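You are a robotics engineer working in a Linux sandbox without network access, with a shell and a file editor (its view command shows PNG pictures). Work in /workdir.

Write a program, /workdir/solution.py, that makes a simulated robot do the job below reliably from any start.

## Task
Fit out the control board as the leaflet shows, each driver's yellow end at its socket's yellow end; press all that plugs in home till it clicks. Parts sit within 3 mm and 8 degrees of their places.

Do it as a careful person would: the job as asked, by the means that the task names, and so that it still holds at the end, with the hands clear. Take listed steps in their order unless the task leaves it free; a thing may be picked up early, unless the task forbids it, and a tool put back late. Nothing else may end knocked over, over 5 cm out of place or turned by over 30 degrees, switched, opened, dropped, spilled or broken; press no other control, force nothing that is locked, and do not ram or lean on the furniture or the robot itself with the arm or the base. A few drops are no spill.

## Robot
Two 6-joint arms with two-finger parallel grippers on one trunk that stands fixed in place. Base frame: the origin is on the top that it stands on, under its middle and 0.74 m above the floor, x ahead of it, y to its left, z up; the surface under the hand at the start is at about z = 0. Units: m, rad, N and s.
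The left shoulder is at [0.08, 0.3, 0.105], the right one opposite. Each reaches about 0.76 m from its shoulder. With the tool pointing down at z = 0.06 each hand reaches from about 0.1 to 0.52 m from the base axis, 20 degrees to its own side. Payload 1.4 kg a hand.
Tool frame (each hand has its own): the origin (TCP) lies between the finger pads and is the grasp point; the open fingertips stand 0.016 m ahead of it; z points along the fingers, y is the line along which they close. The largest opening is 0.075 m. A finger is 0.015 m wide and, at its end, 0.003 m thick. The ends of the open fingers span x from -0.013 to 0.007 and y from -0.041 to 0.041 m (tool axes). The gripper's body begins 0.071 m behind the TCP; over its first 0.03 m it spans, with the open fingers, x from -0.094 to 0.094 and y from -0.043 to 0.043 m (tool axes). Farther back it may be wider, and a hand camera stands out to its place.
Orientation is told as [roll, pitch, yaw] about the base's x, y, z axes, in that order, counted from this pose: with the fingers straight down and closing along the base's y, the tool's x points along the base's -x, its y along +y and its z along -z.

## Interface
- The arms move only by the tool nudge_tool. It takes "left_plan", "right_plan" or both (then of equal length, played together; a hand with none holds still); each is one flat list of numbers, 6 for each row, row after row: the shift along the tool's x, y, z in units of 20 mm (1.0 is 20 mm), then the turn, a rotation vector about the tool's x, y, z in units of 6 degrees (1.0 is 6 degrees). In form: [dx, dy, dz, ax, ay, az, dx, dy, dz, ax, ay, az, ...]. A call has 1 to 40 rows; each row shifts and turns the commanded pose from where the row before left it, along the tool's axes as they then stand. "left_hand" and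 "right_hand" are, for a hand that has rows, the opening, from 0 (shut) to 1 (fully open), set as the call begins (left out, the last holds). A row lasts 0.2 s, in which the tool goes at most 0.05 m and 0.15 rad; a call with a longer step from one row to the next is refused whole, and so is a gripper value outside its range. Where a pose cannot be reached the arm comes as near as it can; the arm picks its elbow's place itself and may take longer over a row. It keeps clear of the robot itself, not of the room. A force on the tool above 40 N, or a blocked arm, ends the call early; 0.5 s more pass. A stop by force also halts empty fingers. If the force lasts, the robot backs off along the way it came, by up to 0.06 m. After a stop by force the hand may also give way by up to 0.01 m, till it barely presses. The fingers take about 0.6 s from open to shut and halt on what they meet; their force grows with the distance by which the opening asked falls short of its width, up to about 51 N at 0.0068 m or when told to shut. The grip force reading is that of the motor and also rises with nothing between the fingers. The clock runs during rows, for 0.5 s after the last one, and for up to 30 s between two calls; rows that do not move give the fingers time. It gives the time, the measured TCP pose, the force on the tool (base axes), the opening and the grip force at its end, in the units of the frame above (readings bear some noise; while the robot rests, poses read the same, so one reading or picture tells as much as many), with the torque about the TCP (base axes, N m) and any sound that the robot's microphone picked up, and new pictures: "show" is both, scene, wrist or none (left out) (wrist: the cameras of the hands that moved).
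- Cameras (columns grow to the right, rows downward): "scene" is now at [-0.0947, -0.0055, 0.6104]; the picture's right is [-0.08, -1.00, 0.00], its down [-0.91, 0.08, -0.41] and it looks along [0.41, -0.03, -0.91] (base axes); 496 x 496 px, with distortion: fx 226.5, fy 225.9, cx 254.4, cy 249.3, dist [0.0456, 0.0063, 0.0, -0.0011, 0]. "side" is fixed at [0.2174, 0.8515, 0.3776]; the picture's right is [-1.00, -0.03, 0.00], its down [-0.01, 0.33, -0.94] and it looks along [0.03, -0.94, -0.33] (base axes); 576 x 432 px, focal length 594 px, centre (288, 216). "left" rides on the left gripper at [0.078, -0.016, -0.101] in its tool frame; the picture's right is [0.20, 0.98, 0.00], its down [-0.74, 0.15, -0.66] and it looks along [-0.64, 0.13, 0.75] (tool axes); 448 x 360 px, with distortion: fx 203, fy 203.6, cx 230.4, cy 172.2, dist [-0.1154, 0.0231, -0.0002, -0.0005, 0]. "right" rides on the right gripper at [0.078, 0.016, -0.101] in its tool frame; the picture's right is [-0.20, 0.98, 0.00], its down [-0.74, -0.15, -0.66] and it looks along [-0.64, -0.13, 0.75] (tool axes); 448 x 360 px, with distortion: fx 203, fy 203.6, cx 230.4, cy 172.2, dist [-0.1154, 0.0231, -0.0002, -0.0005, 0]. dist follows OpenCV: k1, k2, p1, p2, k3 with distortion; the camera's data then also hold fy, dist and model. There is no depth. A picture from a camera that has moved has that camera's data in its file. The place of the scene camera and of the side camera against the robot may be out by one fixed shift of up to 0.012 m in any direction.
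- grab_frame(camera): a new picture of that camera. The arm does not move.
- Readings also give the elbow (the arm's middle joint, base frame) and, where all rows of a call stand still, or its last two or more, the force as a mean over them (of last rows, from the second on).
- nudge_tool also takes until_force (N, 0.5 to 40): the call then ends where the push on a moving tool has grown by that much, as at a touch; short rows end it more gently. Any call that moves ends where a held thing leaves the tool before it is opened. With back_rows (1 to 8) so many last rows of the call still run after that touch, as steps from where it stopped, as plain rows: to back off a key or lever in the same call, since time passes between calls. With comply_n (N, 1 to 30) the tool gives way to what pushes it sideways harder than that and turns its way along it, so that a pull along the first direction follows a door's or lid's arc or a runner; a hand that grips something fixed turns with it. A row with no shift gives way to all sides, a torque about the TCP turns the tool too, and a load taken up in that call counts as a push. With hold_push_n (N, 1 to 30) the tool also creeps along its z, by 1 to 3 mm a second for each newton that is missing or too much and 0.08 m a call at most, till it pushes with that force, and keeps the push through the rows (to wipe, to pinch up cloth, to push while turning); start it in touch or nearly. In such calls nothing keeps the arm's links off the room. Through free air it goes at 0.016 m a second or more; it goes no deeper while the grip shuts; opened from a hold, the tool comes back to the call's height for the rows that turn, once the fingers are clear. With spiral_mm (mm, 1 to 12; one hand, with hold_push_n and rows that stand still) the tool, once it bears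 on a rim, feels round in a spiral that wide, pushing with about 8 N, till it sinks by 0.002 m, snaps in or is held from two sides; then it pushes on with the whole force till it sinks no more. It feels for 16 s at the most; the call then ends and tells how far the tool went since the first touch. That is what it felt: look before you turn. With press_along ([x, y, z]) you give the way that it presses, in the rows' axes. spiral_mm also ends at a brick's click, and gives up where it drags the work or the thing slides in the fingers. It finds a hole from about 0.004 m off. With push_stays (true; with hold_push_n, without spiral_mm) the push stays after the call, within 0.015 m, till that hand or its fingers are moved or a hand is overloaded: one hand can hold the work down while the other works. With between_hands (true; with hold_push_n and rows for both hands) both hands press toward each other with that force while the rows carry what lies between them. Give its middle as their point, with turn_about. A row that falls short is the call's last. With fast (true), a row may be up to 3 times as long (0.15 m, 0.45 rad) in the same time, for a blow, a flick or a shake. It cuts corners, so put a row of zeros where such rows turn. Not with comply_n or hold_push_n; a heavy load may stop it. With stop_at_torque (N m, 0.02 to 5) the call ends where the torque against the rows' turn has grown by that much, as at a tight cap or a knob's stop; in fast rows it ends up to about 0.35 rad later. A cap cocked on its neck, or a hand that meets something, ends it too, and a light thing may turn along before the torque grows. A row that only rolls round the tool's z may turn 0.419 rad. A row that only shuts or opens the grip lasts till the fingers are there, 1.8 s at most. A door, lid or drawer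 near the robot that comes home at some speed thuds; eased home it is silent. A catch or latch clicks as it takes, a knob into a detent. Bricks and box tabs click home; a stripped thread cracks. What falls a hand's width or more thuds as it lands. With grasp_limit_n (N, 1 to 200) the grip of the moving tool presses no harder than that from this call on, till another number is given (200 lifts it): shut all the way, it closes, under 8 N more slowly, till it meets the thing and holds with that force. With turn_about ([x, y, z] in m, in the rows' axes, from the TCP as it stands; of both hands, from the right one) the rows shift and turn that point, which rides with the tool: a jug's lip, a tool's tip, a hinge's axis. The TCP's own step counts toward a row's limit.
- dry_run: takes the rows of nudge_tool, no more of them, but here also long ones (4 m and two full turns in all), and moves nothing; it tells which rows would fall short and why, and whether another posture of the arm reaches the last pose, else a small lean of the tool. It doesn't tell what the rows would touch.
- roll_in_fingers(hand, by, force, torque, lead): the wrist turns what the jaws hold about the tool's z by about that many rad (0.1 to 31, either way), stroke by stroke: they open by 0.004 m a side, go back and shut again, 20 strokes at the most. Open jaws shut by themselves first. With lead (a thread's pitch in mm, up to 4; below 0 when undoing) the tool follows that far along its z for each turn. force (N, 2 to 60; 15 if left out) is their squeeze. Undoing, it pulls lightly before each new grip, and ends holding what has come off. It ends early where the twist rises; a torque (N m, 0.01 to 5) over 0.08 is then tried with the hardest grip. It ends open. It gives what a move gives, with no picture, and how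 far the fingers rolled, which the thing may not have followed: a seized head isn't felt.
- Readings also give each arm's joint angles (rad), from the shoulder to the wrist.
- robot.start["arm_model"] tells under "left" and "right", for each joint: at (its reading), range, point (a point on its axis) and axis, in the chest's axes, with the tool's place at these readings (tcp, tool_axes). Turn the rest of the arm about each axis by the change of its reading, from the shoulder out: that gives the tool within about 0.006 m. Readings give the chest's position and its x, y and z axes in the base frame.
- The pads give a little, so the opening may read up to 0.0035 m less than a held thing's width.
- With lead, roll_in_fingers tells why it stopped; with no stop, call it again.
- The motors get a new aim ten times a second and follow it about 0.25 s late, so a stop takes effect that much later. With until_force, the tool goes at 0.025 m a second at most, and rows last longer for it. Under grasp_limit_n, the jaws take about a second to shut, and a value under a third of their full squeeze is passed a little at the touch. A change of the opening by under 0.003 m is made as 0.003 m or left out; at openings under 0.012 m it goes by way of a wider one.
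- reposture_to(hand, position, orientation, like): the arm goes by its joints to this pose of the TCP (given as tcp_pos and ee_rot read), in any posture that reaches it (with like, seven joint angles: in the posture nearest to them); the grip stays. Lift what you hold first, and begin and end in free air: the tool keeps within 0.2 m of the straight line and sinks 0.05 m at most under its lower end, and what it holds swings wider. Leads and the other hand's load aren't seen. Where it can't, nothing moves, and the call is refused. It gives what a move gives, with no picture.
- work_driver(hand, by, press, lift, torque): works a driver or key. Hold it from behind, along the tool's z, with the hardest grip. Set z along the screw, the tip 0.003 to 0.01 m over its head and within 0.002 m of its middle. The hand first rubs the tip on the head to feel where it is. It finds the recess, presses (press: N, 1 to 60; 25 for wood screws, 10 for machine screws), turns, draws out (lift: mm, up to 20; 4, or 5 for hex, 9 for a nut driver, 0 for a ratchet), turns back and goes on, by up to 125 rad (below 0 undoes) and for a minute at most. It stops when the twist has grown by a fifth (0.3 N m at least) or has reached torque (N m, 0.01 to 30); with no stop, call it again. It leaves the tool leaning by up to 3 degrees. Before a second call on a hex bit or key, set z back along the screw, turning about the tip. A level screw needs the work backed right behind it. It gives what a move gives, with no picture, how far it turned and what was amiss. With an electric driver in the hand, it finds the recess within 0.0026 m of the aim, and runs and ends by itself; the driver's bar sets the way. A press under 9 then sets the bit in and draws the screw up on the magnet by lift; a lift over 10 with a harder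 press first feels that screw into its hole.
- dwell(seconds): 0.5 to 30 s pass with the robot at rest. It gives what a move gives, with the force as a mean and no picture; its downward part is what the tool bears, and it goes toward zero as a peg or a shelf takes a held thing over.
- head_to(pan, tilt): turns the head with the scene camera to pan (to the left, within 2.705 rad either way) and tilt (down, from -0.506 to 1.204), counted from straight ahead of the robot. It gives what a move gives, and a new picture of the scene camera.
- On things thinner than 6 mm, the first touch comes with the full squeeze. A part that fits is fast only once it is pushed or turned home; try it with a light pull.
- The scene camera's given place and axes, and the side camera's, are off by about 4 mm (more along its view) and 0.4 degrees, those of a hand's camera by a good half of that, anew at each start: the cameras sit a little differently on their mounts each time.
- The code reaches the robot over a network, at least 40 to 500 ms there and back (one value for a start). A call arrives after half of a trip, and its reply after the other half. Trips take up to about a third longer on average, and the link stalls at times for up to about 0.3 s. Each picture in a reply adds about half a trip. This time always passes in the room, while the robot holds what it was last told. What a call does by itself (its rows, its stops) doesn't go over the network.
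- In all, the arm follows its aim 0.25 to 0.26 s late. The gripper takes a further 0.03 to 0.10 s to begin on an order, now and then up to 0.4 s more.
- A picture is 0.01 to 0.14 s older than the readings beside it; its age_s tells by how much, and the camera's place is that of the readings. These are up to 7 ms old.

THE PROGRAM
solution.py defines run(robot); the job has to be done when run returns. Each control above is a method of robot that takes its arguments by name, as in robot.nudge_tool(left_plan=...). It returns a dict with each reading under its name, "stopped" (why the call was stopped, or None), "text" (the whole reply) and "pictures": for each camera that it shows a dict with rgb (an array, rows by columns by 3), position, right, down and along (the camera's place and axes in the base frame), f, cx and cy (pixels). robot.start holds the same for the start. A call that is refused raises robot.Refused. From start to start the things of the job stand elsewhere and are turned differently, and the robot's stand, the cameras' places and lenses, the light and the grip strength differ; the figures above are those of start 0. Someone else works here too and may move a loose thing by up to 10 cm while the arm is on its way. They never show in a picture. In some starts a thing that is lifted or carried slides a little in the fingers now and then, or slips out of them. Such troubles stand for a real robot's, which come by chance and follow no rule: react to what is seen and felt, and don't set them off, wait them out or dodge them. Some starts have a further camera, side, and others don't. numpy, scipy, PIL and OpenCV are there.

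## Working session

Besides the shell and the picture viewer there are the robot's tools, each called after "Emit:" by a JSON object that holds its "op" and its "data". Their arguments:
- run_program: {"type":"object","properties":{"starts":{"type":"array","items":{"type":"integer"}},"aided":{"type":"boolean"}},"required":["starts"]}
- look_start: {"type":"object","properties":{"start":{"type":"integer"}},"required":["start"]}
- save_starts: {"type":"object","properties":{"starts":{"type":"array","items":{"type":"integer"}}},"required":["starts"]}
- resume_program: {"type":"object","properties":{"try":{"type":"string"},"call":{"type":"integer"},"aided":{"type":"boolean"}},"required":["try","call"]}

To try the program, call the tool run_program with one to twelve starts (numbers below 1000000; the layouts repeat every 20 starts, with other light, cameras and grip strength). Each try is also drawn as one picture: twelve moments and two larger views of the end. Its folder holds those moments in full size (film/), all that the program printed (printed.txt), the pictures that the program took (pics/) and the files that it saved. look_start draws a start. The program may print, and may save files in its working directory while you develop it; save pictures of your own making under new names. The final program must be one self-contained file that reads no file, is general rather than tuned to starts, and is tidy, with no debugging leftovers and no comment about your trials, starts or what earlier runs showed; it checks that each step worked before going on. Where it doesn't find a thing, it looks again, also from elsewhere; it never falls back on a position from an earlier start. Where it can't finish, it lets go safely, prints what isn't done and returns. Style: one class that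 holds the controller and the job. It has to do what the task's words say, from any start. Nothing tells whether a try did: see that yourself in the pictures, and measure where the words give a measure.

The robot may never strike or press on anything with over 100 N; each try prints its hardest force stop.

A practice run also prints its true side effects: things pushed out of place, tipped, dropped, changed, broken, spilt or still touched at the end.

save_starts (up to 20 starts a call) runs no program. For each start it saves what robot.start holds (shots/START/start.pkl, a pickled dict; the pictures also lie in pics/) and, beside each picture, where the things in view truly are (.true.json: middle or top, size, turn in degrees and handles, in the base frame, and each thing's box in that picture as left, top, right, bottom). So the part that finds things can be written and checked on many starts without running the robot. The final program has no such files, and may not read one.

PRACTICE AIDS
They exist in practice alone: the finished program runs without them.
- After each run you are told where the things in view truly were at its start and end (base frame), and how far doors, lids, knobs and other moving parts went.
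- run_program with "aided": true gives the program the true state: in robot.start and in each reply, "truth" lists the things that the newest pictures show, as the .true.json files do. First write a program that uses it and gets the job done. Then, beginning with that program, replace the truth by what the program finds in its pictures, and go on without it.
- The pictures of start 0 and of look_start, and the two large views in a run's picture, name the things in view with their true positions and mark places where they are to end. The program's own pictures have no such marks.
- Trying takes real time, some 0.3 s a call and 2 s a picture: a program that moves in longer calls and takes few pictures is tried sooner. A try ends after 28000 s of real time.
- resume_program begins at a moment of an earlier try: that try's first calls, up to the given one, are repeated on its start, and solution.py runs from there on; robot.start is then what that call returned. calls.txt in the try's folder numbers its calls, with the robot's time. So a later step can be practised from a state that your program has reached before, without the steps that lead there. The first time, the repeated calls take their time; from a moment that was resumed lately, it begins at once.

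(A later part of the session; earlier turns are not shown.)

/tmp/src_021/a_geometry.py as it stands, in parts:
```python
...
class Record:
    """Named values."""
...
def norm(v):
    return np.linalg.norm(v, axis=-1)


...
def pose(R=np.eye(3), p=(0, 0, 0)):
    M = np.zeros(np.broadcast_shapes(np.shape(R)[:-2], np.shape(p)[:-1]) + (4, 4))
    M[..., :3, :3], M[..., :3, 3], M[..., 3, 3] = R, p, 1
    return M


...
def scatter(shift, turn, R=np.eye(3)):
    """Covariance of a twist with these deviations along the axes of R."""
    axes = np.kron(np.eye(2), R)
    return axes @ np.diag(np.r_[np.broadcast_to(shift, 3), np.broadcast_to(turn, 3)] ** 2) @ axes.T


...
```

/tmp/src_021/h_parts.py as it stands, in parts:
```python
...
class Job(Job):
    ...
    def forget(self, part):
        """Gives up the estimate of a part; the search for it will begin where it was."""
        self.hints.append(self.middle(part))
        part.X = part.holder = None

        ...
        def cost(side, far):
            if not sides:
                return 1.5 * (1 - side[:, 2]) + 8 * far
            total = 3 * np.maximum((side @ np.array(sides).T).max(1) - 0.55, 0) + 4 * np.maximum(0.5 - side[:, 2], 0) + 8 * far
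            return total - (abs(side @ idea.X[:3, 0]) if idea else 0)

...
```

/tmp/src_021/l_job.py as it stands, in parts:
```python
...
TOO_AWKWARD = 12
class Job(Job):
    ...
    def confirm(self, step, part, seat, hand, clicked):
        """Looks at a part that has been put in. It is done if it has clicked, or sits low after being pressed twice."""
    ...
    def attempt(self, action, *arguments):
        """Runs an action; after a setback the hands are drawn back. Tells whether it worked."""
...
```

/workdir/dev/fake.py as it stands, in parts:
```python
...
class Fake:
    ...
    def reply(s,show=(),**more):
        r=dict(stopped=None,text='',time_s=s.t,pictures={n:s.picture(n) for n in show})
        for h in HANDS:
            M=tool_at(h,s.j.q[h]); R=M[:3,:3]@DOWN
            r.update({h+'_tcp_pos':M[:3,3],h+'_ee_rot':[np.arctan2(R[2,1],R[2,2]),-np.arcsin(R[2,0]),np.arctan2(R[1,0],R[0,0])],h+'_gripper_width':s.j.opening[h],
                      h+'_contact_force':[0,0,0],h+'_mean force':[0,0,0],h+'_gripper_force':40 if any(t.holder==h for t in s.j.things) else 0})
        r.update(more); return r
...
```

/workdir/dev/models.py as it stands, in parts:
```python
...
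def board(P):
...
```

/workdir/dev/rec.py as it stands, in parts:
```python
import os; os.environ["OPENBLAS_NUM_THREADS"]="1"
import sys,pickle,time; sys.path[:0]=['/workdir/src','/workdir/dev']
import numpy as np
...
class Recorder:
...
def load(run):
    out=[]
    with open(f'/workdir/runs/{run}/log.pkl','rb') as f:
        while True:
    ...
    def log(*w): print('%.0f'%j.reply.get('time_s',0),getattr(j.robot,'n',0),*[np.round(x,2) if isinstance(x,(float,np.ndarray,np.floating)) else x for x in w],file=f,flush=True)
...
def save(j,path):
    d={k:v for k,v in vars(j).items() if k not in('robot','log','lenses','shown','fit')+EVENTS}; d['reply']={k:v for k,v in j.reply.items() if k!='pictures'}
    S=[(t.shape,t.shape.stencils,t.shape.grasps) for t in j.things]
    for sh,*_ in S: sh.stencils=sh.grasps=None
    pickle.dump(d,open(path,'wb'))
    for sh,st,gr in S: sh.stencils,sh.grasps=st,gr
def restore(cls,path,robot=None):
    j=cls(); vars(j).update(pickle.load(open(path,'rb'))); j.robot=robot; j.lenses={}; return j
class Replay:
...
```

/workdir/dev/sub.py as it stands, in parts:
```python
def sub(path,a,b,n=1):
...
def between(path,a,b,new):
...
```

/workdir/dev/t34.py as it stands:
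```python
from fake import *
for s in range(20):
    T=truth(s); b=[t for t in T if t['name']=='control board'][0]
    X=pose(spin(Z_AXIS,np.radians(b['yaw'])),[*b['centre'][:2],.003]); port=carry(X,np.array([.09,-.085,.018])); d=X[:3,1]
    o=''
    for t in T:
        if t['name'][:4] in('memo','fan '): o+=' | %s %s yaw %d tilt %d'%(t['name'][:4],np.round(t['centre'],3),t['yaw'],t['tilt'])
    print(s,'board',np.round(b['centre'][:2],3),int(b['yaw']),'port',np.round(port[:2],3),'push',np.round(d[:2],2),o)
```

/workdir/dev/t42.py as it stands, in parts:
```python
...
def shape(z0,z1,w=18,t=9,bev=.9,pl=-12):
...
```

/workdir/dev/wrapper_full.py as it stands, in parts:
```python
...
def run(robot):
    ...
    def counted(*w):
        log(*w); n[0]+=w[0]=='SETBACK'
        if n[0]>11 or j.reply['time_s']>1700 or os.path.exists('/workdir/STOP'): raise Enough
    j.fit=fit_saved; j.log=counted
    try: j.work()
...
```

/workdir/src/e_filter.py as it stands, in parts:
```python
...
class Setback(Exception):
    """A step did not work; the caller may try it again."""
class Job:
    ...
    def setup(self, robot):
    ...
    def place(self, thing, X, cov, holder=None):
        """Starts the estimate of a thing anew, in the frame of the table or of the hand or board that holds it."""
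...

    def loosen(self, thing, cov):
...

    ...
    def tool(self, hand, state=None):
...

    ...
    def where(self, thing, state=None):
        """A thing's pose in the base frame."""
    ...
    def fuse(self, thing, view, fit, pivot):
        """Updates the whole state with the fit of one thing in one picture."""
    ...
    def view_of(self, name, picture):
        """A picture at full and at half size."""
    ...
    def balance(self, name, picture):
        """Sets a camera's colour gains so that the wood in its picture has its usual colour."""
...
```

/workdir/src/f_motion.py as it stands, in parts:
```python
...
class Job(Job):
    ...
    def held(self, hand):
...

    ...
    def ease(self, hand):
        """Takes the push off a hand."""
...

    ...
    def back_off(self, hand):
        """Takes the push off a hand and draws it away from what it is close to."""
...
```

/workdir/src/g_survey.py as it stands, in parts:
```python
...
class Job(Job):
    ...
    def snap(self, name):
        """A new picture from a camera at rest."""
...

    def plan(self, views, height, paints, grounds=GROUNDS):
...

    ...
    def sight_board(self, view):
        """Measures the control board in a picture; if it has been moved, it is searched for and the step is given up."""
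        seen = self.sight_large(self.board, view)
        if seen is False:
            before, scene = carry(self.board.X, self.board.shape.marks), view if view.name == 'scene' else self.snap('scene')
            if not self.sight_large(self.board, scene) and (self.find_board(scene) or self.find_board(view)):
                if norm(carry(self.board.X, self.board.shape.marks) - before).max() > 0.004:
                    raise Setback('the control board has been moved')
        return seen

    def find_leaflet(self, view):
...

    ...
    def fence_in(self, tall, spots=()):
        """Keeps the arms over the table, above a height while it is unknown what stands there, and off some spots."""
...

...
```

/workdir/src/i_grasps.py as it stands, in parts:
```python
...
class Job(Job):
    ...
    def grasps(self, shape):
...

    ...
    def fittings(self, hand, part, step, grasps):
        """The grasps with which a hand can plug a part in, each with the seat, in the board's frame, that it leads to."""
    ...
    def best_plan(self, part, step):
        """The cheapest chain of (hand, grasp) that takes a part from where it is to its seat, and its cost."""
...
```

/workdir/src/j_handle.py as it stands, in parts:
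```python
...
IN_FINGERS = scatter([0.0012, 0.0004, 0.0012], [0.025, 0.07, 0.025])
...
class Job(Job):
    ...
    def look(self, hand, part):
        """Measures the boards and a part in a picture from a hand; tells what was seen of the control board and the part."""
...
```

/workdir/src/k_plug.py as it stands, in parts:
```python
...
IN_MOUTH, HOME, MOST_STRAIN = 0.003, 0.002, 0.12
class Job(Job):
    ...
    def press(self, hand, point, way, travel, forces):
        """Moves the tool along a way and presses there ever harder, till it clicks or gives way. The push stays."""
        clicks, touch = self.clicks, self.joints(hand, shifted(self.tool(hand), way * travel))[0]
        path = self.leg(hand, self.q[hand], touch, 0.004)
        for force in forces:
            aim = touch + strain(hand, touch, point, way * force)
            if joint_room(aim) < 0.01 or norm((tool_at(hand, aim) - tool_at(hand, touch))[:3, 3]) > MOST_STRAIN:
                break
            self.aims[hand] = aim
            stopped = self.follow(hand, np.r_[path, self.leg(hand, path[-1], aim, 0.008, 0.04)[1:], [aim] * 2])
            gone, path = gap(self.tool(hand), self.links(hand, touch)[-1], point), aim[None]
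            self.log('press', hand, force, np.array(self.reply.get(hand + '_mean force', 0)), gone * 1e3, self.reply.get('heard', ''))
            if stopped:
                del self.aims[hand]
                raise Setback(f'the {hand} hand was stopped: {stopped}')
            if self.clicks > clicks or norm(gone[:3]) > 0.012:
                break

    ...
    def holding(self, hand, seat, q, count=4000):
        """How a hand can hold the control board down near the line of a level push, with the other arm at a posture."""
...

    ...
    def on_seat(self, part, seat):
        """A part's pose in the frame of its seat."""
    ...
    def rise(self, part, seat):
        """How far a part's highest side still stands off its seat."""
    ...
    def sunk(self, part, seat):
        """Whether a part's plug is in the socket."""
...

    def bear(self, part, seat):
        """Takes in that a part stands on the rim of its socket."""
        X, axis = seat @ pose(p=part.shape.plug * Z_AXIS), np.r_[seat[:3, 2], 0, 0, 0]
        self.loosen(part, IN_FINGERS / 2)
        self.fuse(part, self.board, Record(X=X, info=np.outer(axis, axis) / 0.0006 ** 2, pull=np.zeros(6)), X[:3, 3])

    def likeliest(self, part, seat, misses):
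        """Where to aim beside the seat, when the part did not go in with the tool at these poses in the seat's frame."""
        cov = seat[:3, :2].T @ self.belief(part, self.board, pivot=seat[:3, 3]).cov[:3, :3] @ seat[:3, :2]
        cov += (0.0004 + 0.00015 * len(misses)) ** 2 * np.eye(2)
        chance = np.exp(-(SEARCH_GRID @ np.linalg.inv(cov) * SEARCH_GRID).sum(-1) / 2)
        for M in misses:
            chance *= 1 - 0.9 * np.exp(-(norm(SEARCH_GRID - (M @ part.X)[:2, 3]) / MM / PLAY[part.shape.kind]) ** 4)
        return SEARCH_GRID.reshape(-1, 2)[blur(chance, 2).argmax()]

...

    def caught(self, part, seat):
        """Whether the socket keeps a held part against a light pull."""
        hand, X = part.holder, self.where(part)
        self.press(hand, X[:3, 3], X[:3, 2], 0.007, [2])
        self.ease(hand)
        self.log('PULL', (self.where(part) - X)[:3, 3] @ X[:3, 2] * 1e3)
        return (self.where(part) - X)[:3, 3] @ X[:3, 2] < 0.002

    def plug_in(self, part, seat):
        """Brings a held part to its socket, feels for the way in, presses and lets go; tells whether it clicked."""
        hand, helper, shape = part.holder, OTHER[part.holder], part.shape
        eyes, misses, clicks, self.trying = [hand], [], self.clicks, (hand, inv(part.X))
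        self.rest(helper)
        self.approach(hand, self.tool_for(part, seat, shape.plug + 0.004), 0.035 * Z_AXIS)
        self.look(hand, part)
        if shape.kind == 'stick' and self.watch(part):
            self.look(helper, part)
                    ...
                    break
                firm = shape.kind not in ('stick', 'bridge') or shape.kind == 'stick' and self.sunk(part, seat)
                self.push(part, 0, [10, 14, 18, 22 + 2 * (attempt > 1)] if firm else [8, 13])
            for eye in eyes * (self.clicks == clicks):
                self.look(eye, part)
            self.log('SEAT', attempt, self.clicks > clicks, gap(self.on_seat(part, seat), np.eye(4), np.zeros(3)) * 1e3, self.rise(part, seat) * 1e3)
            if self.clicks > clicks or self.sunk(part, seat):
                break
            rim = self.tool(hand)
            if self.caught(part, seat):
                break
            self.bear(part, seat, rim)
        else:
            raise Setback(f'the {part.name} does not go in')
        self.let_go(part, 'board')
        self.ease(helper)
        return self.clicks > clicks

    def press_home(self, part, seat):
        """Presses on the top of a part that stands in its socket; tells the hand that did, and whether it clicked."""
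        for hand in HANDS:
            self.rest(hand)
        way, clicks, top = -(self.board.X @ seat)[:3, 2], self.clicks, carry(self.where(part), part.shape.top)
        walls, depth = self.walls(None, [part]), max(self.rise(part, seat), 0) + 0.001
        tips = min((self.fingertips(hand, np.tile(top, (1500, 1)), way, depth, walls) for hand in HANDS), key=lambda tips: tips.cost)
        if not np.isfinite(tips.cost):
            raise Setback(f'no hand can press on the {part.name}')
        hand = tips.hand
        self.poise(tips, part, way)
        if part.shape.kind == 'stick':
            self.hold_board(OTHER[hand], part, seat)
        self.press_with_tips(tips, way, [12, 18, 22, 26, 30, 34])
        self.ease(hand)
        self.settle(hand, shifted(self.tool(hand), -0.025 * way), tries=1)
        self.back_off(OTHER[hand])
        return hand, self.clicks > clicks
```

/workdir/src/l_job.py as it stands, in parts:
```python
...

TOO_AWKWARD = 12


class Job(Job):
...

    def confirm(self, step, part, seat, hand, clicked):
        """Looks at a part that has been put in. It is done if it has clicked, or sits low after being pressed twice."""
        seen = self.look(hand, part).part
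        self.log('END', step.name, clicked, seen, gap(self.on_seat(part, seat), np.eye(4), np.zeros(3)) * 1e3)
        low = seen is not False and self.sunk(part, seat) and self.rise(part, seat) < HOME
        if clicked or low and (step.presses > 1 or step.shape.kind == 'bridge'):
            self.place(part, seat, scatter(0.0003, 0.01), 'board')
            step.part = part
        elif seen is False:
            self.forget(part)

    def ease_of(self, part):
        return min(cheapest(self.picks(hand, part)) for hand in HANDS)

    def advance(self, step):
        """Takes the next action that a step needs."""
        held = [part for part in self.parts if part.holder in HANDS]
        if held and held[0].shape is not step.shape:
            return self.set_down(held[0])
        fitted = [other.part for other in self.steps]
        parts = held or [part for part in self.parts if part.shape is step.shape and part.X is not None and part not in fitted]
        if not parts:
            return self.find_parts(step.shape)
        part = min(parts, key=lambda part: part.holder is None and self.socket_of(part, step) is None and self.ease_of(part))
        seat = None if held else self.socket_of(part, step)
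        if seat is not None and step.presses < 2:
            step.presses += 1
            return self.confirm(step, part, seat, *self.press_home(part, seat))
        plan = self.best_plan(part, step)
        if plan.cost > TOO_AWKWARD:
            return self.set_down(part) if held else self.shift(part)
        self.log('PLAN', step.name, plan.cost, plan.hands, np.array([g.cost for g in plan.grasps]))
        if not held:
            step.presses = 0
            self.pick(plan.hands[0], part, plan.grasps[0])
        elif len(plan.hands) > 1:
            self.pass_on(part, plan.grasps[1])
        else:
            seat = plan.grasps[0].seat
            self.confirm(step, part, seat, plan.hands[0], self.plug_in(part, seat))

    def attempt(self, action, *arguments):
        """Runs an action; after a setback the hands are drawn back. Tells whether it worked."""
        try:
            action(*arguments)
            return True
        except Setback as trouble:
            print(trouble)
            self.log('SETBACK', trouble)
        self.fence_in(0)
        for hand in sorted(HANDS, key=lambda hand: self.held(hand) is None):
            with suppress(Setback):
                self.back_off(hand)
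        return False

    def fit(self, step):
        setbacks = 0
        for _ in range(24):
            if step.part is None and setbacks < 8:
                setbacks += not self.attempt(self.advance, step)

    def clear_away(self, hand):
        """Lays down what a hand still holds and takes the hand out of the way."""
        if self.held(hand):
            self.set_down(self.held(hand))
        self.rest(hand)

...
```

```bash
cd /workdir; cat dev/sub.py; grep -n "def leaflet_steps" -A32 src/c_models.py; cat dev/fake.py | head -80
```

```text
def sub(path,a,b,n=1):
    path='/workdir/'+path; s=open(path).read(); assert a in s,(path,a); open(path,'w').write(s.replace(a,b,n))
def between(path,a,b,new):
    path='/workdir/'+path; s=open(path).read(); i=s.index(a); k=s.index(b,i) if b else len(s); open(path,'w').write(s[:i]+new+s[k:])
141:def leaflet_steps():
142-    """What goes where on the control board, in the leaflet's order."""
143-    axis_driver = driver_shape('blue')
144-    rows = [(f'{name} driver', axis_driver, (x, 26, 49)) for name, x in zip(('X', 'Y', 'Z1', 'Z2'), DRIVER_SOCKETS)]
145-    rows += [('extruder driver', driver_shape('red'), (DRIVER_SOCKETS[-1], 26, 49))]
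146-    rows += [(f'{amps} A fuse', fuse_shape(colour), (x, -43, 50.1))
147-             for amps, colour, x in zip((10, 15, 30), ('scarlet', 'blue', 'green'), FUSE_HOLDERS)]
148-    rows += [('relay', relay_shape(), (22, -43, 51.1)), ('radio card', radio_shape(), (72, -43, 49.1)),
149-             ('memory stick', stick_shape(), (90, -85, 18)), ('fan bridge', bridge_shape(), (0, 26, 43.1))]
150-    return [Record(name=name, shape=shape, part=None, presses=0, seat=pose(spin(X_AXIS, np.pi / 2 * (shape.kind == 'stick')), np.array(at) * MM))
151-            for name, shape, at in rows]
152-
153-
154-def holder(x, y, width, length, top, slots, long):
155-    return [block(span(x, width), span(y, length), (9, top), 'pink')] + [slot(x + s, y, 2.9, long, top) for s in slots]
156-
157-
158-def parts_board_shape(hand):
159-    """The board with foam holders on one hand's side, its y axis pointing away from the robot."""
160-    if hand == 'left':
161-        groups = [holder(x, y, 22.5, 29.3, 19, (-6.35, 6.35), 21.6) for x, y in ((-65, -75), (0, -75), (65, -75), (0, 0))]
162-        groups += [holder(-40, 75, 30.5, 30.5, 20, (-8, 8), 16.7), holder(55, 60, 12, 29, 19, (0,), 22),
163-                   [block(span(-65, 29.3), span(0, 22.5), (9, 19), 'pink'), slot(-65, -6.35, 21.6, 2.9, 19),
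164-                    slot(-65, 6.35, 21.6, 2.9, 19)]]
165-    else:
166-        groups = [holder(x, -75, 12.5, 25.5, 20, (0,), 16.8) for x in (-80, -30, 20)]
167-        groups += [[block(span(x, 4), span(55, 4), (9, 12), 'black')] for x in (-102, 102)]
168-    plate = block(span(0, 210 if hand == 'left' else 250), (-120, 120), (0, 9), 'ply')
169-    marks = np.r_[[g[0].verts[4:].mean(0) for g in groups], plate.verts[4:]]
170-    rest = [block(span(80, 12), (-78, -48), (9, 15))] * (hand == 'right')
171-    return solid([plate] + sum(groups, rest), [plate] + rest + [g[0] for g in groups], marks=marks, blunt=0.25)
172-
173-
"""Kinematic stand-in for the robot, drawn with my own models."""
from rec import *
from e_filter import *
import json,copy
def truth(s):
    out=[]
    for c in ('scene','left','right'):
        for t in json.load(open(f'/workdir/shots/{s}/pics/000_{c}.true.json'))['things']:
            if not any(t['name']==u['name'] and t['centre']==u['centre'] for u in out): out.append(t)
    return out
class Fake:
    class Refused(Exception): pass
    def __init__(s,n,seed=0):
        st=pickle.load(open(f'/workdir/shots/{n}/start.pkl','rb')); s.st=st; s.rng=np.random.default_rng(seed); s.t=0; s.calls=0; s.pics=0
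        s.j=j=Job(); j.setup(Record(start=st)); j.things=[]; s.aim={h:tool_reading(st,h) for h in HANDS}
        for h in HANDS: j.state[FIRST[h]+OFFSET]=s.rng.normal(size=6)*.015; j.state[FIRST[h]+MOUNT]=s.rng.normal(size=6)*.002
        def add(name,shape,X): t=Record(name=name,shape=shape,X=X,holder=None,cells=np.arange(0)); j.things.append(t); return t
        fz=['red','blue','green']; lf=False
        for t in truth(n):
            c=np.array(t['centre']); Rz=spin(Z_AXIS,np.radians(t['yaw'])); X=pose(Rz,[*c[:2],0]); nm=t['name']
            if nm=='control board': s.board=add(nm,board_shape(),shifted(X,.0029*Z_AXIS)); yb=c[1]
            elif nm=='leaflet': lf=add(nm,solid([wedge((0,0,193,-210,210),(267,186,195,-210,210),'paper')]),X@pose(spin(Z_AXIS,np.pi/2),[0,-.0965,0]))
            elif nm=='parts board': add(nm,parts_board_shape('left' if t['size'][0]<.23 else 'right'),X)
            else:
                sh={'axis':lambda:driver_shape('blue'),'extr':lambda:driver_shape('red'),'blad':lambda:fuse_shape(fz.pop().replace('red','scarlet')),'bed ':relay_shape,'radi':radio_shape,'memo':stick_shape,'fan ':bridge_shape}[nm[:4]]()
                tl=np.radians(t['tilt']); R=Rz@(spin(X_AXIS,tl) if nm[:4] in('memo','fan ') or t['tilt']>150 else spin(Y_AXIS,tl))
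                if nm[:4]=='memo': R=Rz@spin(X_AXIS,tl)
                add(nm,sh,pose(R,c-R@sh.middle))
        if not lf: add('leaflet',solid([wedge((0,0,193,-210,210),(267,186,195,-210,210),'paper')]),pose(p=[s.board.X[0,3]+.16,yb+.05,0]))
        s.start=s.reply(('scene',)+HANDS)
    def picture(s,name):
        s.pics+=1; j=s.j; p=dict(s.st['pictures'][name]); v=j.view_of(name,p); C=j.camera(v); lens=v.lens; win=np.array([(0,0),lens.size])
        shapes=[(t.shape,j.where(t)) for t in j.things]+j.arm_shapes('left')+j.arm_shapes('right')
        img=np.zeros((lens.size[1]*2,lens.size[0]*2,3),F32)+PAINT['wood']; best=np.zeros(img.shape[:2],F32)
        for sh,X in shapes:
            w=window_of(lens,carry(inv(C)@X,sh.verts),30)
            if np.diff(w,axis=0).min()<1: continue
            k,n=render(lens,w,sh,inv(C)@X); m=n>crop(best,w,2)
            up=[1,1]+[.72+.28*([-X[2,0],X[2,0],-X[2,1],X[2,1],-X[2,2],X[2,2],0][min(q[1],6)]) for q in sh.keys[2:]]
            col=sh.colours*np.array(up,F32)[:,None]; col[1]=50; crop(img,w,2)[m]=col[k[m]]; crop(best,w,2)[m]=n[m]
        p['rgb']=np.clip(blur(halved(img),.6)+s.rng.normal(size=v.rgb.shape)*2,0,255).astype(np.uint8)
        if name!='scene':
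            G=tool_at(name,j.q[name])@j.mounts[name]; p.update(position=G[:3,3],right=G[:3,0],down=G[:3,1],along=G[:3,2])
        return p
    def reply(s,show=(),**more):
        r=dict(stopped=None,text='',time_s=s.t,pictures={n:s.picture(n) for n in show})
        for h in HANDS:
            M=tool_at(h,s.j.q[h]); R=M[:3,:3]@DOWN
            r.update({h+'_tcp_pos':M[:3,3],h+'_ee_rot':[np.arctan2(R[2,1],R[2,2]),-np.arcsin(R[2,0]),np.arctan2(R[1,0],R[0,0])],h+'_gripper_width':s.j.opening[h],
                      h+'_contact_force':[0,0,0],h+'_mean force':[0,0,0],h+'_gripper_force':40 if any(t.holder==h for t in s.j.things) else 0})
        r.update(more); return r
    def grab_frame(s,camera): return dict(pictures={camera:s.picture(camera)})
    def fingers(s,h,w):
        j=s.j; M=j.tool(h)
        for t in j.things:
            if getattr(t.shape,'skin',None) is None: continue
            X=inv(M)@j.where(t); P=carry(X,t.shape.skin); P=P[(P[:,2]<.0152)&(P[:,2]>-.02)&(P[:,0]<.007)&(P[:,0]>-.0053+(P[:,2]-.0137)*.89)&(abs(P[:,1])<j.opening[h]/2+.002)]
            if len(P) and np.ptp(P[:,1])>w:
                if not any(u.holder==OTHER[h] for u in [t]): X[1,3]-=(P[:,1].max()+P[:,1].min())/2
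                t.also=t.holder if t.holder not in(None,h) else getattr(t,'also',None); t.X,t.holder=X,h; j.opening[h]=np.ptp(P[:,1])-.001; return
            if t.holder==h: t.X,t.holder=j.where(t),None
        j.opening[h]=w
    def nudge_tool(s,show=None,**kw):
        s.calls+=1; moved=[]
        for h in HANDS:
            if h+'_plan' not in kw: continue
            rows=np.reshape(kw[h+'_plan'],(-1,6)); moved.append(h); s.t+=.2*len(rows)+.7
            assert 1<=len(rows)<=40 and norm(rows[:,:3]).max()<=2.5 and norm(rows[:,3:]).max()*np.radians(6)<=.15,(len(rows),norm(rows[:,:3]).max(),norm(rows[:,3:]).max())
            if h+'_hand' in kw: s.fingers(h,kw[h+'_hand']*.075)
            for r in rows:
                s.aim[h]=s.aim[h]@pose(rot(r[3:]*np.radians(6)),r[:3]*.02); q,room=joints_for(h,s.aim[h])
                if room<-.03: print('FAKE: out of reach',h,q,room); s.aim[h]=tool_at(h,s.j.q[h]); break
                s.j.q[h]=q
        return s.reply({'wrist':moved,'both':moved+['scene'],'scene':['scene']}.get(show,()))
```

```bash
cd /workdir; cat > /tmp/e3.py <<'EOF'
import sys; sys.path.insert(0,'/workdir/dev')
from sub import *
K='src/k_plug.py'
sub(K,'''            if stopped:
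                del self.aims[hand]
                raise Setback(f'the {hand} hand was stopped: {stopped}')
            if self.clicks > clicks or norm(gone[:3]) > 0.012:
''','''            if stopped:
                self.log('STOPPED', stopped)
                del self.aims[hand]
            if stopped or self.clicks > clicks or norm(gone[:3]) > 0.012:
''')
between(K,'    def bear(','    def likeliest','''    def bear(self, part, seat, risen):
        """Takes in that a part stood on the rim of its socket before it rose by so much."""
        X, axis = seat @ pose(p=(part.shape.plug + risen) * Z_AXIS), np.r_[seat[:3, 2], 0, 0, 0]
        self.loosen(part, IN_FINGERS / 2)
        self.fuse(part, self.board, Record(X=X, info=np.outer(axis, axis) / 0.0006 ** 2, pull=np.zeros(6)), X[:3, 3])

''')
between(K,'    def caught(','    def plug_in','''    def tug(self, part):
        """Pulls lightly at a held part; tells how far it rose."""
        hand, X = part.holder, self.where(part)
        self.press(hand, X[:3, 3], X[:3, 2], 0.007, [2])
        self.ease(hand)
        self.log('PULL', (self.where(part) - X)[:3, 3] @ X[:3, 2] * 1e3)
        return (self.where(part) - X)[:3, 3] @ X[:3, 2]

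''')
sub(K,'''            rim = self.tool(hand)
            if self.caught(part, seat):
                break
            self.bear(part, seat, rim)
''','''            risen = self.tug(part)
            if risen < 0.002:  # The socket keeps it.
                break
            self.bear(part, seat, risen)
''')
sub(K,'''        self.ease(helper)
        return self.clicks > clicks
''','''        return self.clicks > clicks
''')
sub(K,'''        self.back_off(OTHER[hand])
        return hand''','''        return hand''')
sub('src/c_models.py',"part=None, presses=0, seat","part=None, presses=0, shifts=0, seat")
sub('src/g_survey.py',"""                    raise Setback('the control board has been moved')""","""                    self.trying = None
                    raise Setback('the control board has been moved')""")
L='src/l_job.py'
between(L,'    def confirm(','    def ease_of','''    def confirm(self, step, part, seat, hand, clicked):
        """A part that has been put in is done if it has clicked, or is seen to sit low after being pressed twice."""
        self.ease(OTHER[hand])
        seen = clicked or self.look(hand, part).part
        self.log('END', step.name, clicked, seen, gap(self.on_seat(part, seat), np.eye(4), np.zeros(3)) * 1e3)
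        low = self.sunk(part, seat) and self.rise(part, seat) < HOME
        if seen is False:
            self.forget(part)
        elif clicked or low and (step.presses > 1 or step.shape.kind == 'bridge'):
            self.place(part, seat, scatter(0.0003, 0.01), 'board')
            step.part = part
        self.back_off(OTHER[hand])

''')
sub(L,'''        if plan.cost > TOO_AWKWARD:
            return''','''        if plan.cost > TOO_AWKWARD * (1 + step.shifts) or len(self.shunned) > 3:
            step.shifts += 1
            return''')
between(L,'    def attempt(','    def clear_away','''    def attempt(self, action, *arguments):
        """Runs an action; after a setback the hands are drawn back and the board is checked. Tells whether it worked."""
        self.trying = None
        try:
            action(*arguments)
            return True
        except TROUBLES as trouble:
            print(trouble)
            self.log('SETBACK', trouble)
        self.shunned += [self.trying] if self.trying else []
        self.fence_in(0)
        for hand in sorted(HANDS, key=lambda hand: self.held(hand) is None):
            with suppress(*TROUBLES):
                self.back_off(hand)
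        with suppress(*TROUBLES):
            self.sight_board(self.snap('scene'))
        return False

    def fit(self, step):
        setbacks, self.shunned = 0, []
        for _ in range(40):
            if step.part is None and setbacks < 14:
                setbacks += not self.attempt(self.advance, step)

''')
sub(L,'TOO_AWKWARD = 12\n','TOO_AWKWARD = 12\nTROUBLES = (Setback, ValueError, IndexError, cv2.error)\n')
sub('dev/rec.py',"('robot','log','lenses','shown','fit')","('robot','log','lenses','lens','shown','fit')")
sub('dev/rec.py',"j.robot=robot; j.lenses={}; return j","""j.robot=robot; j.lenses={}; j.lens={}; vars(j).setdefault('shunned',[])
    for s in j.steps: vars(s).setdefault('shifts',0)
    run=os.path.dirname(path)
    with open(run+'/log.pkl','rb') as f: st=pickle.load(f)[2]
    if 'pictures' in st and hasattr(j,'view_of'):
        for h in st['pictures']:
            if h!='side': j.view_of(h,st['pictures'][h])
    return j""")
sub('dev/wrapper_full.py',"""        log(*w); n[0]+=w[0]=='SETBACK'
        if n[0]>11 or j.reply['time_s']>1700 or""","""        log(*w); n[0]+=w[0]=='SETBACK'
        if w[0]=='SETBACK' and not isinstance(w[1],Setback): import traceback; log('BUG',traceback.format_exc())
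        if n[0]>22 or j.reply['time_s']>2600 or""")
EOF
python3 /tmp/e3.py; cp dev/wrapper_full.py solution.py; grep -n "self.go\b\|self.go(" src/*.py; rm -rf /tmp/fk; (timeout 550 python3 dev/tfake.py 3 > /tmp/fk3.txt 2>&1; tail -20 /tmp/fk3.txt; grep -a "SETBACK\|BUG\|STEP" /tmp/fk/notes.txt | head -50)
```

```text
the left hand has missed the driver
the left hand has missed the driver
the hands find no place to meet
the driver is held off its socket
the driver is held off its socket
the left hand has missed the driver
the driver is held off its socket
the driver is held off its socket
the driver is held off its socket
the driver is held off its socket
the left hand has missed the driver
the left hand has missed the driver
the blue driver is not found
the blue driver is not found
the blue driver is not found
the blue driver is not found
the blue driver is not found
cut short
cpu 504 s, 251 MB
3 sim 1935.4000000000099 1016 390
0 0 STEP X driver
254 131 SETBACK the driver is held off its socket
275 149 SETBACK the driver is held off its socket
316 178 SETBACK the left hand has missed the driver
340 193 SETBACK the left hand has missed the driver
440 256 SETBACK the driver is held off its socket
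460 274 SETBACK the driver is held off its socket
506 303 SETBACK the left hand has missed the driver
530 319 SETBACK the left hand has missed the driver
560 336 SETBACK the hands find no place to meet
639 383 SETBACK the driver is held off its socket
660 401 SETBACK the driver is held off its socket
703 430 SETBACK the left hand has missed the driver
810 493 SETBACK the driver is held off its socket
830 511 SETBACK the driver is held off its socket
831 513 STEP Y driver
851 529 SETBACK the driver is held off its socket
871 547 SETBACK the driver is held off its socket
913 577 SETBACK the left hand has missed the driver
936 591 SETBACK the left hand has missed the driver
1150 689 SETBACK the blue driver is not found
1353 777 SETBACK the blue driver is not found
1527 860 SETBACK the blue driver is not found
1733 954 SETBACK the blue driver is not found
1935 1045 SETBACK the blue driver is not found
```

```bash
cd /workdir/dev; cat > t63.py <<'EOF'
from fake import *
from l_job import *
import time
cv2.setNumThreads(1)
for n in map(int,sys.argv[1:]):
    f=Fake(n); j=Job(); j.setup(f); j.log=lambda *w:None
    T={t.name:t for t in f.j.things}
    j.place(j.board,T['control board'].X,0); 
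    j.balance('scene',f.st['pictures']['scene']); j.find_leaflet(j.view_of('scene',f.st['pictures']['scene']))
    for t in f.j.things:
        if t.name=='parts board': j.place(j.trays['left' if t.X[1,3]>j.board.X[1,3] else 'right'],t.X,0)
    for s,p in zip(j.steps[:-2],j.parts): j.place(p,s.seat,0,'board')
    j.place(j.parts[-2],[t for t in f.j.things if t.name[:4]=='memo'][0].X,0)
    j.place(j.parts[-1],[t for t in f.j.things if t.name[:4]=='fan '][0].X,0)
    j.fence_in(0); t0=time.time()
    for h in HANDS: j.q[h]=REST*[SIDE[h],1,1,1,1,1]
    o=''
    for h in HANDS:
        e=j.fittings(h,j.parts[-2],j.steps[-2],j.grasps(j.parts[-2].shape))
        if len(e.cost):
            k=e.cost.argmin(); hc=j.holding(OTHER[h],j.steps[-2].seat,e.q[k]).cost
            o+=' %s n %d best %.1f hold %.1f |'%(h,len(e.cost),e.cost[k],hc)
        else: o+=' %s none |'%h
    p=j.best_plan(j.parts[-2],j.steps[-2]); o+=' plan %.1f %s'%(p.cost,''.join(h[0] for h in getattr(p,'hands','')))
    j.place(j.parts[-2],j.steps[-2].seat,0,'board')
    p=j.best_plan(j.parts[-1],j.steps[-1]); o+=' | bridge %.1f %s'%(p.cost,''.join(h[0] for h in getattr(p,'hands','')))
    print(n,o,'%.0fs'%(time.time()-t0),flush=True)
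EOF
python3 t63.py 0 1 2 3 4 5 6 7 8 9 > /tmp/a.txt 2>&1 & python3 t63.py 10 11 12 13 14 15 16 17 18 19 > /tmp/b.txt 2>&1; wait; cat /tmp/a.txt /tmp/b.txt
```

```text
0  left n 132 best 1.8 hold 0.5 | right n 72 best 8.1 hold inf | plan 2.9 rl | bridge 0.6 r 7s
1  left none | right n 228 best 1.2 hold 0.8 | plan 4.0 rlr | bridge 0.6 r 5s
2  left n 16 best 6.9 hold 2.7 | right none | plan 8.7 rl | bridge 0.7 r 2s
3  left n 60 best 8.4 hold inf | right n 102 best 8.4 hold inf | plan 8.6 r | bridge 4.1 lrl 12s
4  left n 44 best 8.5 hold inf | right n 60 best 2.3 hold inf | plan 6.9 rlr | bridge 0.6 r 11s
5  left n 144 best 3.0 hold 2.4 | right none | plan 2.6 rl | bridge 0.6 r 3s
6  left n 114 best 7.8 hold inf | right n 60 best 4.1 hold 3.2 | plan 5.9 rlr | bridge 3.6 lrl 10s
7  left n 74 best 8.5 hold inf | right n 44 best 8.0 hold inf | plan 10.1 rl | bridge 1.1 r 10s
8  left n 10 best 11.3 hold inf | right n 60 best 2.8 hold inf | plan 4.9 r | bridge 3.1 r 8s
9  left n 44 best 3.8 hold inf | right none | plan 5.0 rl | bridge 2.5 rl 3s
10  left n 174 best 1.3 hold 0.5 | right n 88 best 8.4 hold inf | plan 2.5 rl | bridge 0.8 r 5s
11  left n 60 best 4.2 hold 0.7 | right n 114 best 8.0 hold inf | plan 4.1 rl | bridge 1.3 r 9s
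12  left n 38 best 1.8 hold 0.9 | right n 24 best 9.0 hold 1.2 | plan 5.4 rl | bridge 0.6 r 7s
13  left n 132 best 1.5 hold 0.5 | right n 4 best 11.9 hold inf | plan 2.7 rl | bridge inf  6s
14  left n 10 best 11.3 hold inf | right n 94 best 2.3 hold inf | plan 2.6 r | bridge 0.7 r 7s
15  left n 110 best 8.4 hold inf | right n 60 best 8.4 hold inf | plan 6.8 rlr | bridge 1.9 r 9s
16  left n 156 best 1.5 hold 0.9 | right n 70 best 1.8 hold 0.7 | plan 3.0 rl | bridge 1.8 r 3s
17  left n 142 best 1.5 hold 0.9 | right n 86 best 1.5 hold 1.8 | plan 2.6 rl | bridge 0.6 r 4s
18  left n 202 best 1.3 hold 0.6 | right none | plan 2.6 rl | bridge 1.9 r 2s
19  left none | right n 60 best 4.3 hold 2.6 | plan 7.0 rlr | bridge 0.6 r 6s
```

```bash
cd /workdir/dev; python3 t34.py; sed -n 95,140p ../src/c_models.py
```

```text
0 board [ 0.25 -0.03] 163 port [0.19 0.08] push [-0.29 -0.96]  | fan  [ 0.38 -0.28  0.03] yaw -72 tilt 0 | memo [ 0.24 -0.39  0.02] yaw -90 tilt 90
1 board [ 0.37 -0.05] 10 port [ 0.47 -0.12] push [-0.17  0.98]  | fan  [ 0.52 -0.37  0.03] yaw -51 tilt 3 | memo [ 0.34 -0.38  0.02] yaw -89 tilt 90
2 board [0.39 0.03] 77 port [0.49 0.1 ] push [-0.97  0.22]  | fan  [ 0.45 -0.37  0.03] yaw -102 tilt 3 | memo [ 0.28 -0.35  0.02] yaw -106 tilt 90
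3 board [0.41 0.14] -90 port [0.33 0.04] push [1. 0.]  | fan  [ 0.49 -0.2   0.03] yaw -50 tilt 3 | memo [ 0.34 -0.23  0.02] yaw -90 tilt 90
4 board [0.24 0.02] -7 port [ 0.32 -0.08] push [0.12 0.99]  | fan  [ 0.36 -0.26  0.03] yaw -89 tilt 0 | memo [ 0.25 -0.34  0.02] yaw -89 tilt 90
5 board [0.3  0.04] 109 port [0.35 0.15] push [-0.95 -0.33]  | fan  [ 0.45 -0.35  0.02] yaw 78 tilt 0 | memo [ 0.29 -0.34  0.02] yaw -88 tilt 90
6 board [0.3  0.11] -18 port [0.36 0.  ] push [0.31 0.95]  | fan  [ 0.41 -0.21  0.03] yaw -84 tilt 3 | memo [ 0.24 -0.28  0.02] yaw -90 tilt 90
7 board [ 0.36 -0.  ] -177 port [0.27 0.08] push [ 0.05 -1.  ]  | fan  [ 0.5  -0.27  0.03] yaw 75 tilt 3 | memo [ 0.34 -0.38  0.02] yaw -89 tilt 90
8 board [0.34 0.04] -25 port [ 0.39 -0.08] push [0.42 0.91]  | fan  [ 0.42 -0.29  0.03] yaw 87 tilt 3 | memo [ 0.33 -0.33  0.02] yaw -87 tilt 90
9 board [0.39 0.16] 89 port [0.47 0.25] push [-1.    0.02]  | fan  [ 0.46 -0.21  0.02] yaw 72 tilt 46 | memo [ 0.29 -0.23  0.02] yaw -88 tilt 90
10 board [ 0.36 -0.01] -90 port [ 0.28 -0.1 ] push [1. 0.]  | fan  [ 0.37 -0.18  0.03] yaw 179 tilt 3 | memo [ 0.29 -0.39  0.02] yaw -90 tilt 90
11 board [ 0.39 -0.08] -179 port [0.29 0.01] push [ 0.02 -1.  ]  | fan  [ 0.48 -0.45  0.03] yaw 89 tilt 3 | memo [ 0.34 -0.47  0.02] yaw -95 tilt 90
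12 board [ 0.34 -0.08] 89 port [0.42 0.01] push [-1.    0.02]  | fan  [ 0.43 -0.41  0.03] yaw 110 tilt 0 | memo [ 0.3  -0.44  0.02] yaw -96 tilt 90
13 board [0.4  0.12] -166 port [0.29 0.18] push [ 0.24 -0.97]  | fan  [ 0.52 -0.23  0.03] yaw -85 tilt 0 | memo [ 0.35 -0.3   0.02] yaw -86 tilt 90
14 board [0.31 0.01] -5 port [ 0.39 -0.09] push [0.09 1.  ]  | fan  [ 0.42 -0.3   0.03] yaw -101 tilt 3 | memo [ 0.29 -0.34  0.02] yaw -90 tilt 90
15 board [0.41 0.04] -90 port [ 0.33 -0.06] push [1. 0.]  | fan  [ 0.5  -0.34  0.03] yaw -20 tilt 3 | memo [ 0.34 -0.34  0.02] yaw -88 tilt 90
16 board [0.3 0.1] -84 port [0.23 0.01] push [0.99 0.1 ]  | fan  [ 0.42 -0.3   0.03] yaw -44 tilt 3 | memo [ 0.24 -0.3   0.02] yaw -91 tilt 90
17 board [ 0.32 -0.01] -90 port [ 0.23 -0.1 ] push [1. 0.]  | fan  [ 0.37 -0.4   0.03] yaw -121 tilt 3 | memo [ 0.23 -0.41  0.02] yaw -96 tilt 90
18 board [0.43 0.09] -176 port [0.33 0.17] push [ 0.07 -1.  ]  | fan  [ 0.52 -0.21  0.03] yaw -24 tilt 3 | memo [ 0.34 -0.28  0.02] yaw -90 tilt 90
19 board [ 0.28 -0.07] -36 port [ 0.3  -0.19] push [0.59 0.81]  | fan  [ 0.39 -0.43  0.03] yaw -57 tilt 3 | memo [ 0.24 -0.43  0.02] yaw -90 tilt 90
    bounds = [block(span(0, 13), (-10, 4), (4.1, 16))]
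    for x in (-6.35, 6.35):
        body += [block(span(x, 2.5), span(0, 20.3), (0, 2.5), 'black')]
        details += [block(span(x, 0.64), span((k - 3.5) * 2.54, 0.64), (-6, 0), 'gold') for k in range(8)]
        bounds += [block(span(x, 0.64), span(0, 18.4), (-6, 0))]
    return solid(body + details, body + bounds, kind='driver', colour=colour, top=np.array([0, -1.5, 16]) * MM, twins=[np.eye(4)], plug=6 * MM, blunt=0.1,
                 ups=np.array([X_AXIS, -X_AXIS, Y_AXIS, -Y_AXIS, -Z_AXIS]))


def fuse_shape(colour):
    pieces = [block(span(0, 4), span(0, 18.5), (0, 10.5), colour), block(span(0, 5), span(0, 19), (10.5, 12.5), colour)]
    pieces += [block(span(0, 0.8), span(y, 5.2), (-7, 0), 'steel') for y in (-4.65, 4.65)]
    return solid(pieces, kind='fuse', colour=colour, twins=[np.eye(4), HALF_TURN], plug=7 * MM, blunt=0.1,
                 ups=np.array([X_AXIS, -X_AXIS]))


def relay_shape():
    pieces = [block(span(0, 28), span(0, 28), (0, 25), 'orange')]
    pieces += [block(span(x, 0.8), span(y, 6.3), (-9, 0), 'steel') for x in (-8, 8) for y in (-4.3, 4.3)]
    return solid(pieces, kind='relay', colour='orange', twins=[np.eye(4), HALF_TURN], plug=9 * MM, blunt=0.1,
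                 ups=np.r_[np.eye(3), -np.eye(3)])


def radio_shape():
    pieces = [block(span(0, 1.6), span(0, 25), (0, 22), 'purple'), block(span(0, 6), span(0, 25), (22, 32), 'purple'),
              block(span(0, 1.6), span(0, 21), (-6, 0), 'purple')]
    shield = block(span(0, 3), span(0, 16), (4, 20), 'shield')
    return solid(pieces + [shield], pieces, kind='radio', colour='purple', twins=[np.eye(4), HALF_TURN], plug=6 * MM, blunt=0.1,
                 ups=np.array([X_AXIS, -X_AXIS, Z_AXIS]))


def stick_shape():
    body, plug = (span(0, 18), span(0, 9), (0, 40)), block(span(0, 12), span(0, 4.5), (-12, 0), 'steel')
    return solid([bevelled(*body[:2], (-1.5, 40.5), 0.9, 'ivory'), plug], [block(*body), plug], kind='stick', colour='ivory',
                 twins=[np.eye(4), HALF_TURN], plug=12 * MM, blunt=0.1, ups=np.array([Y_AXIS, -Y_AXIS]))


def bridge_shape():
    deck = [block(span(0, 220), span(0, 46), (30, 40), 'grey')]
    details = [rod(x, 0, 19, (29.98, 40.02), 'black', 16) for x in (-52, 0, 52)]
    details += [rod(x, 0, 5.5, (0, 30), 'grey') for x in (-102, 102)]
    legs = [block(span(x, 11), span(0, 11), (0, 30)) for x in (-102, 102)]
    return solid(deck + details, deck + legs, kind='bridge', colour='grey', twins=[np.eye(4), HALF_TURN], plug=16.4 * MM,
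                 blunt=0.1, ups=np.array([Y_AXIS, -Y_AXIS, Z_AXIS, -Z_AXIS]))
```

```bash
cd /workdir/dev; sed -n 1,92p ../src/c_models.py
```

```text
from b_shapes import *


# ---------------------------------------------------------------- the robot's own shape

# Cross-sections of a finger from its tip back: z, x from, x to, inner face, outer face.
FINGER = ((15.2, -3.4, 6.5, 0, 2.5), (13.7, -5.3, 6.9, 0, 2.8), (-7.5, -24.2, 6.8, 0.3, 6.4),
          (-22.3, -37.4, 7.1, 1.3, 11.1), (-47.3, -59.6, 7.1, 2.7, 21.8), (-57.3, -81, 6, 3.5, 27.1),
          (-64, -92, 7, 3.5, 28))
TIP = np.array([1.5, 0, 15.2]) * MM


def hand_shape(hand, inner, outer=None):
    """A hand with its fingers at an opening, or with the room they sweep between two openings."""
    inner, outer = inner / MM / 2, (outer or inner) / MM / 2
    pieces = []
    for side in (-1, 1):
        cuts = [(z, x0, x1, *sorted((side * (inner + y0), side * (outer + y1)))) for z, x0, x1, y0, y1 in FINGER]
        pieces += [wedge(low, high, 'finger' if low[0] > -50 else 'unknown') for high, low in zip(cuts, cuts[1:])]
    body = [block((-96, 9), span(0, 2 * max(48, outer + 30)), (-100, -60)), block((-76, -12), (-32, 32), (-170, -100))]
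    camera = [block((64, 98), span(-16 * SIDE[hand], 30), (-121, -87)),
              block((-12, 70), span(-8 * SIDE[hand], 28), (-135, -105))]
    return solid(pieces + body + camera, blunt=0.1)


def hand_balls(hand, steps):
    """Points on a shut hand with their radii, and the side to which each moves as it opens."""
    corners = hand_shape(hand, 0).corners
    groups = [([1], 0, -1), ([7], 0, 1), ([0], 0, -1), ([6], 0, 1), ([2, 3], 1, -1), ([8, 9], 1, 1),
              ([4], 2, -1), ([10], 2, 1), ([12, 13, 14, 15], 2, 0)]
    rows = [(*point, (0, 2 * MM, 5 * MM)[level], side)
            for which, level, side in groups for point in skin(corners[which], steps[level])]
    rows = np.unique(np.round(rows, 4), axis=0)
    return Record(points=rows[:, :3], radii=rows[:, 3], sides=rows[:, 4:] * Y_AXIS / 2)


ARM_SHAPES = [solid([block((-48, 48), (-48, 48), (-105, 45))]), solid([block((-45, 45), (-42, 42), (-45, 305))]),
              solid([block((-55, 45), (-38, 38), (-40, 285))]), solid([block((-75, 45), (-42, 42), (-35, 110))])]
ARM_BALLS = [(1, (0.1, 0.18, 0.264), 0.05), (2, (0.07, 0.13, 0.19, 0.25), 0.042), (3, (0.037, 0.074), 0.045)]
STAND = solid([block((-120, 65), (-50, 50), (0, 700)), block((-120, 55), (-300, 300), (0, 125))]
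              + [block((15, 105), span(y, 220), (0, 20)) for y in (-305, 305)]
              + [block((10, 110), span(y, 100), (0, 100)) for y in (-300, 300)])
TABLE = solid([block((-300, 1200), (-1200, 1200), (-300, 0))])
BACKDROP = solid([block((-9000, 9000), (-9000, 9000), (3000, 3100), 'wood')])


# ---------------------------------------------------------------- the things of the job

HALF_TURN = pose(np.diag([-1.0, -1.0, 1.0]))
DRIVER_SOCKETS, FUSE_HOLDERS = (-72, -36, 0, 36, 72), (-88, -56, -24)


def slot(x, y, width, length, top):
    return block(span(x, width), span(y, length), (top - 1, top + 0.02), 'slot')


def board_shape():
    """The control board: x runs toward the extruder socket, y toward the terminals."""
    body = [block((-125, 125), (-85, 85), (0, 34), 'case'), block((-112.3, 112.3), (-72.2, 72.2), (38.4, 40), 'pcb'),
            block(span(22, 30.3), span(-43, 30.3), (40, 51.1), 'black'),
            block(span(72, 9.3), span(-43, 28.3), (40, 49.1), 'cream')]
    details = [slot(72, -43, 2.7, 22.2, 49.1), block(span(90, 13.35), (-85.02, -84), span(18, 5.5), 'slot')]
    details += [block(span(5.5 * k - 20, 2.8), (-85.02, -84), span(16, 17.1), 'slot') for k in range(12)]
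    marks = [(10, -33, 51), (34, -33, 51), (72, -39, 49), (90, -85, 18), (-20, -85, 16), (40, -85, 16)]
    bounds = [block((-82, 82), (46, 70), (40, 51.1))]
    for x in DRIVER_SOCKETS:
        body += [block(span(x, 19.5), span(26, 27.4), (40, 49), 'black')]
        details += [slot(x - 6.35, 26, 2.9, 21.6, 49), slot(x + 6.35, 26, 2.9, 21.6, 49),
                    block(span(x, 19.54), span(38.2, 3.04), (40, 49.1), 'yellow'),
                    rod(x, 50, 3.55, (40, 49.2), 'black'), rod(x, 50, 3.55, (49.2, 49.5), 'white'),
                    block(span(x, 18), span(65.5, 9), (40, 51.1), 'terminal')]
        marks += [(x, 42, 49), (x, 12, 49), (x, 65, 51)]
    for x in FUSE_HOLDERS:
        body += [block(span(x, 9.3), span(-43, 23.3), (40, 50.1), 'black')]
        details += [slot(x, -43, 2.9, 16.8, 50.1)]
        marks += [(x, -38, 50)]
    for x, width, length in ((-80, 7.8, 5.8), (-50, 11.8, 5.8), (-2, 15.8, 15.8), (44, 9.9, 7.9), (82, 14, 6)):
        details += [block(span(x, width), span(-13 if x == -80 else -12, length), (40, 41.7), 'black')]
        marks += [(x, -12, 42)]
    for s in (-1, 1):
        details += [block(span(s * 105, 10), (-70, 70), (-2.9, 0))]
        details += [rod(s * 102, 26, 5.5, (40, 43.1), 'steel'), rod(s * 102, 26, 2.3, (40, 59.5), 'steel'),
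                    slot(22 + s * 8, -43, 2.9, 16.7, 51.1),
                    rod(s * 106, -66, 2.9, (40, 41), 'steel'), rod(s * 106, 66, 2.9, (40, 41), 'steel')]
        bounds += [block(span(s * 102, 6), span(26, 6), (40, 60))]
        marks += [(s * 102, 26, 43), (s * 112, -72, 40), (s * 112, 72, 40), (s * 125, -85, 34)]
    return solid(body + details, body + bounds, marks=np.array(marks) * MM, blunt=0.1)


def driver_shape(colour):
    """Like every part: the plane z = 0 meets its seat, and it plugs in along -z."""
    body = [block(span(0, 15.2), span(0, 20.3), (2.5, 4.1), 'white'), block(span(0, 14), (5.3, 10), (4.1, 10), 'yellow')]
```

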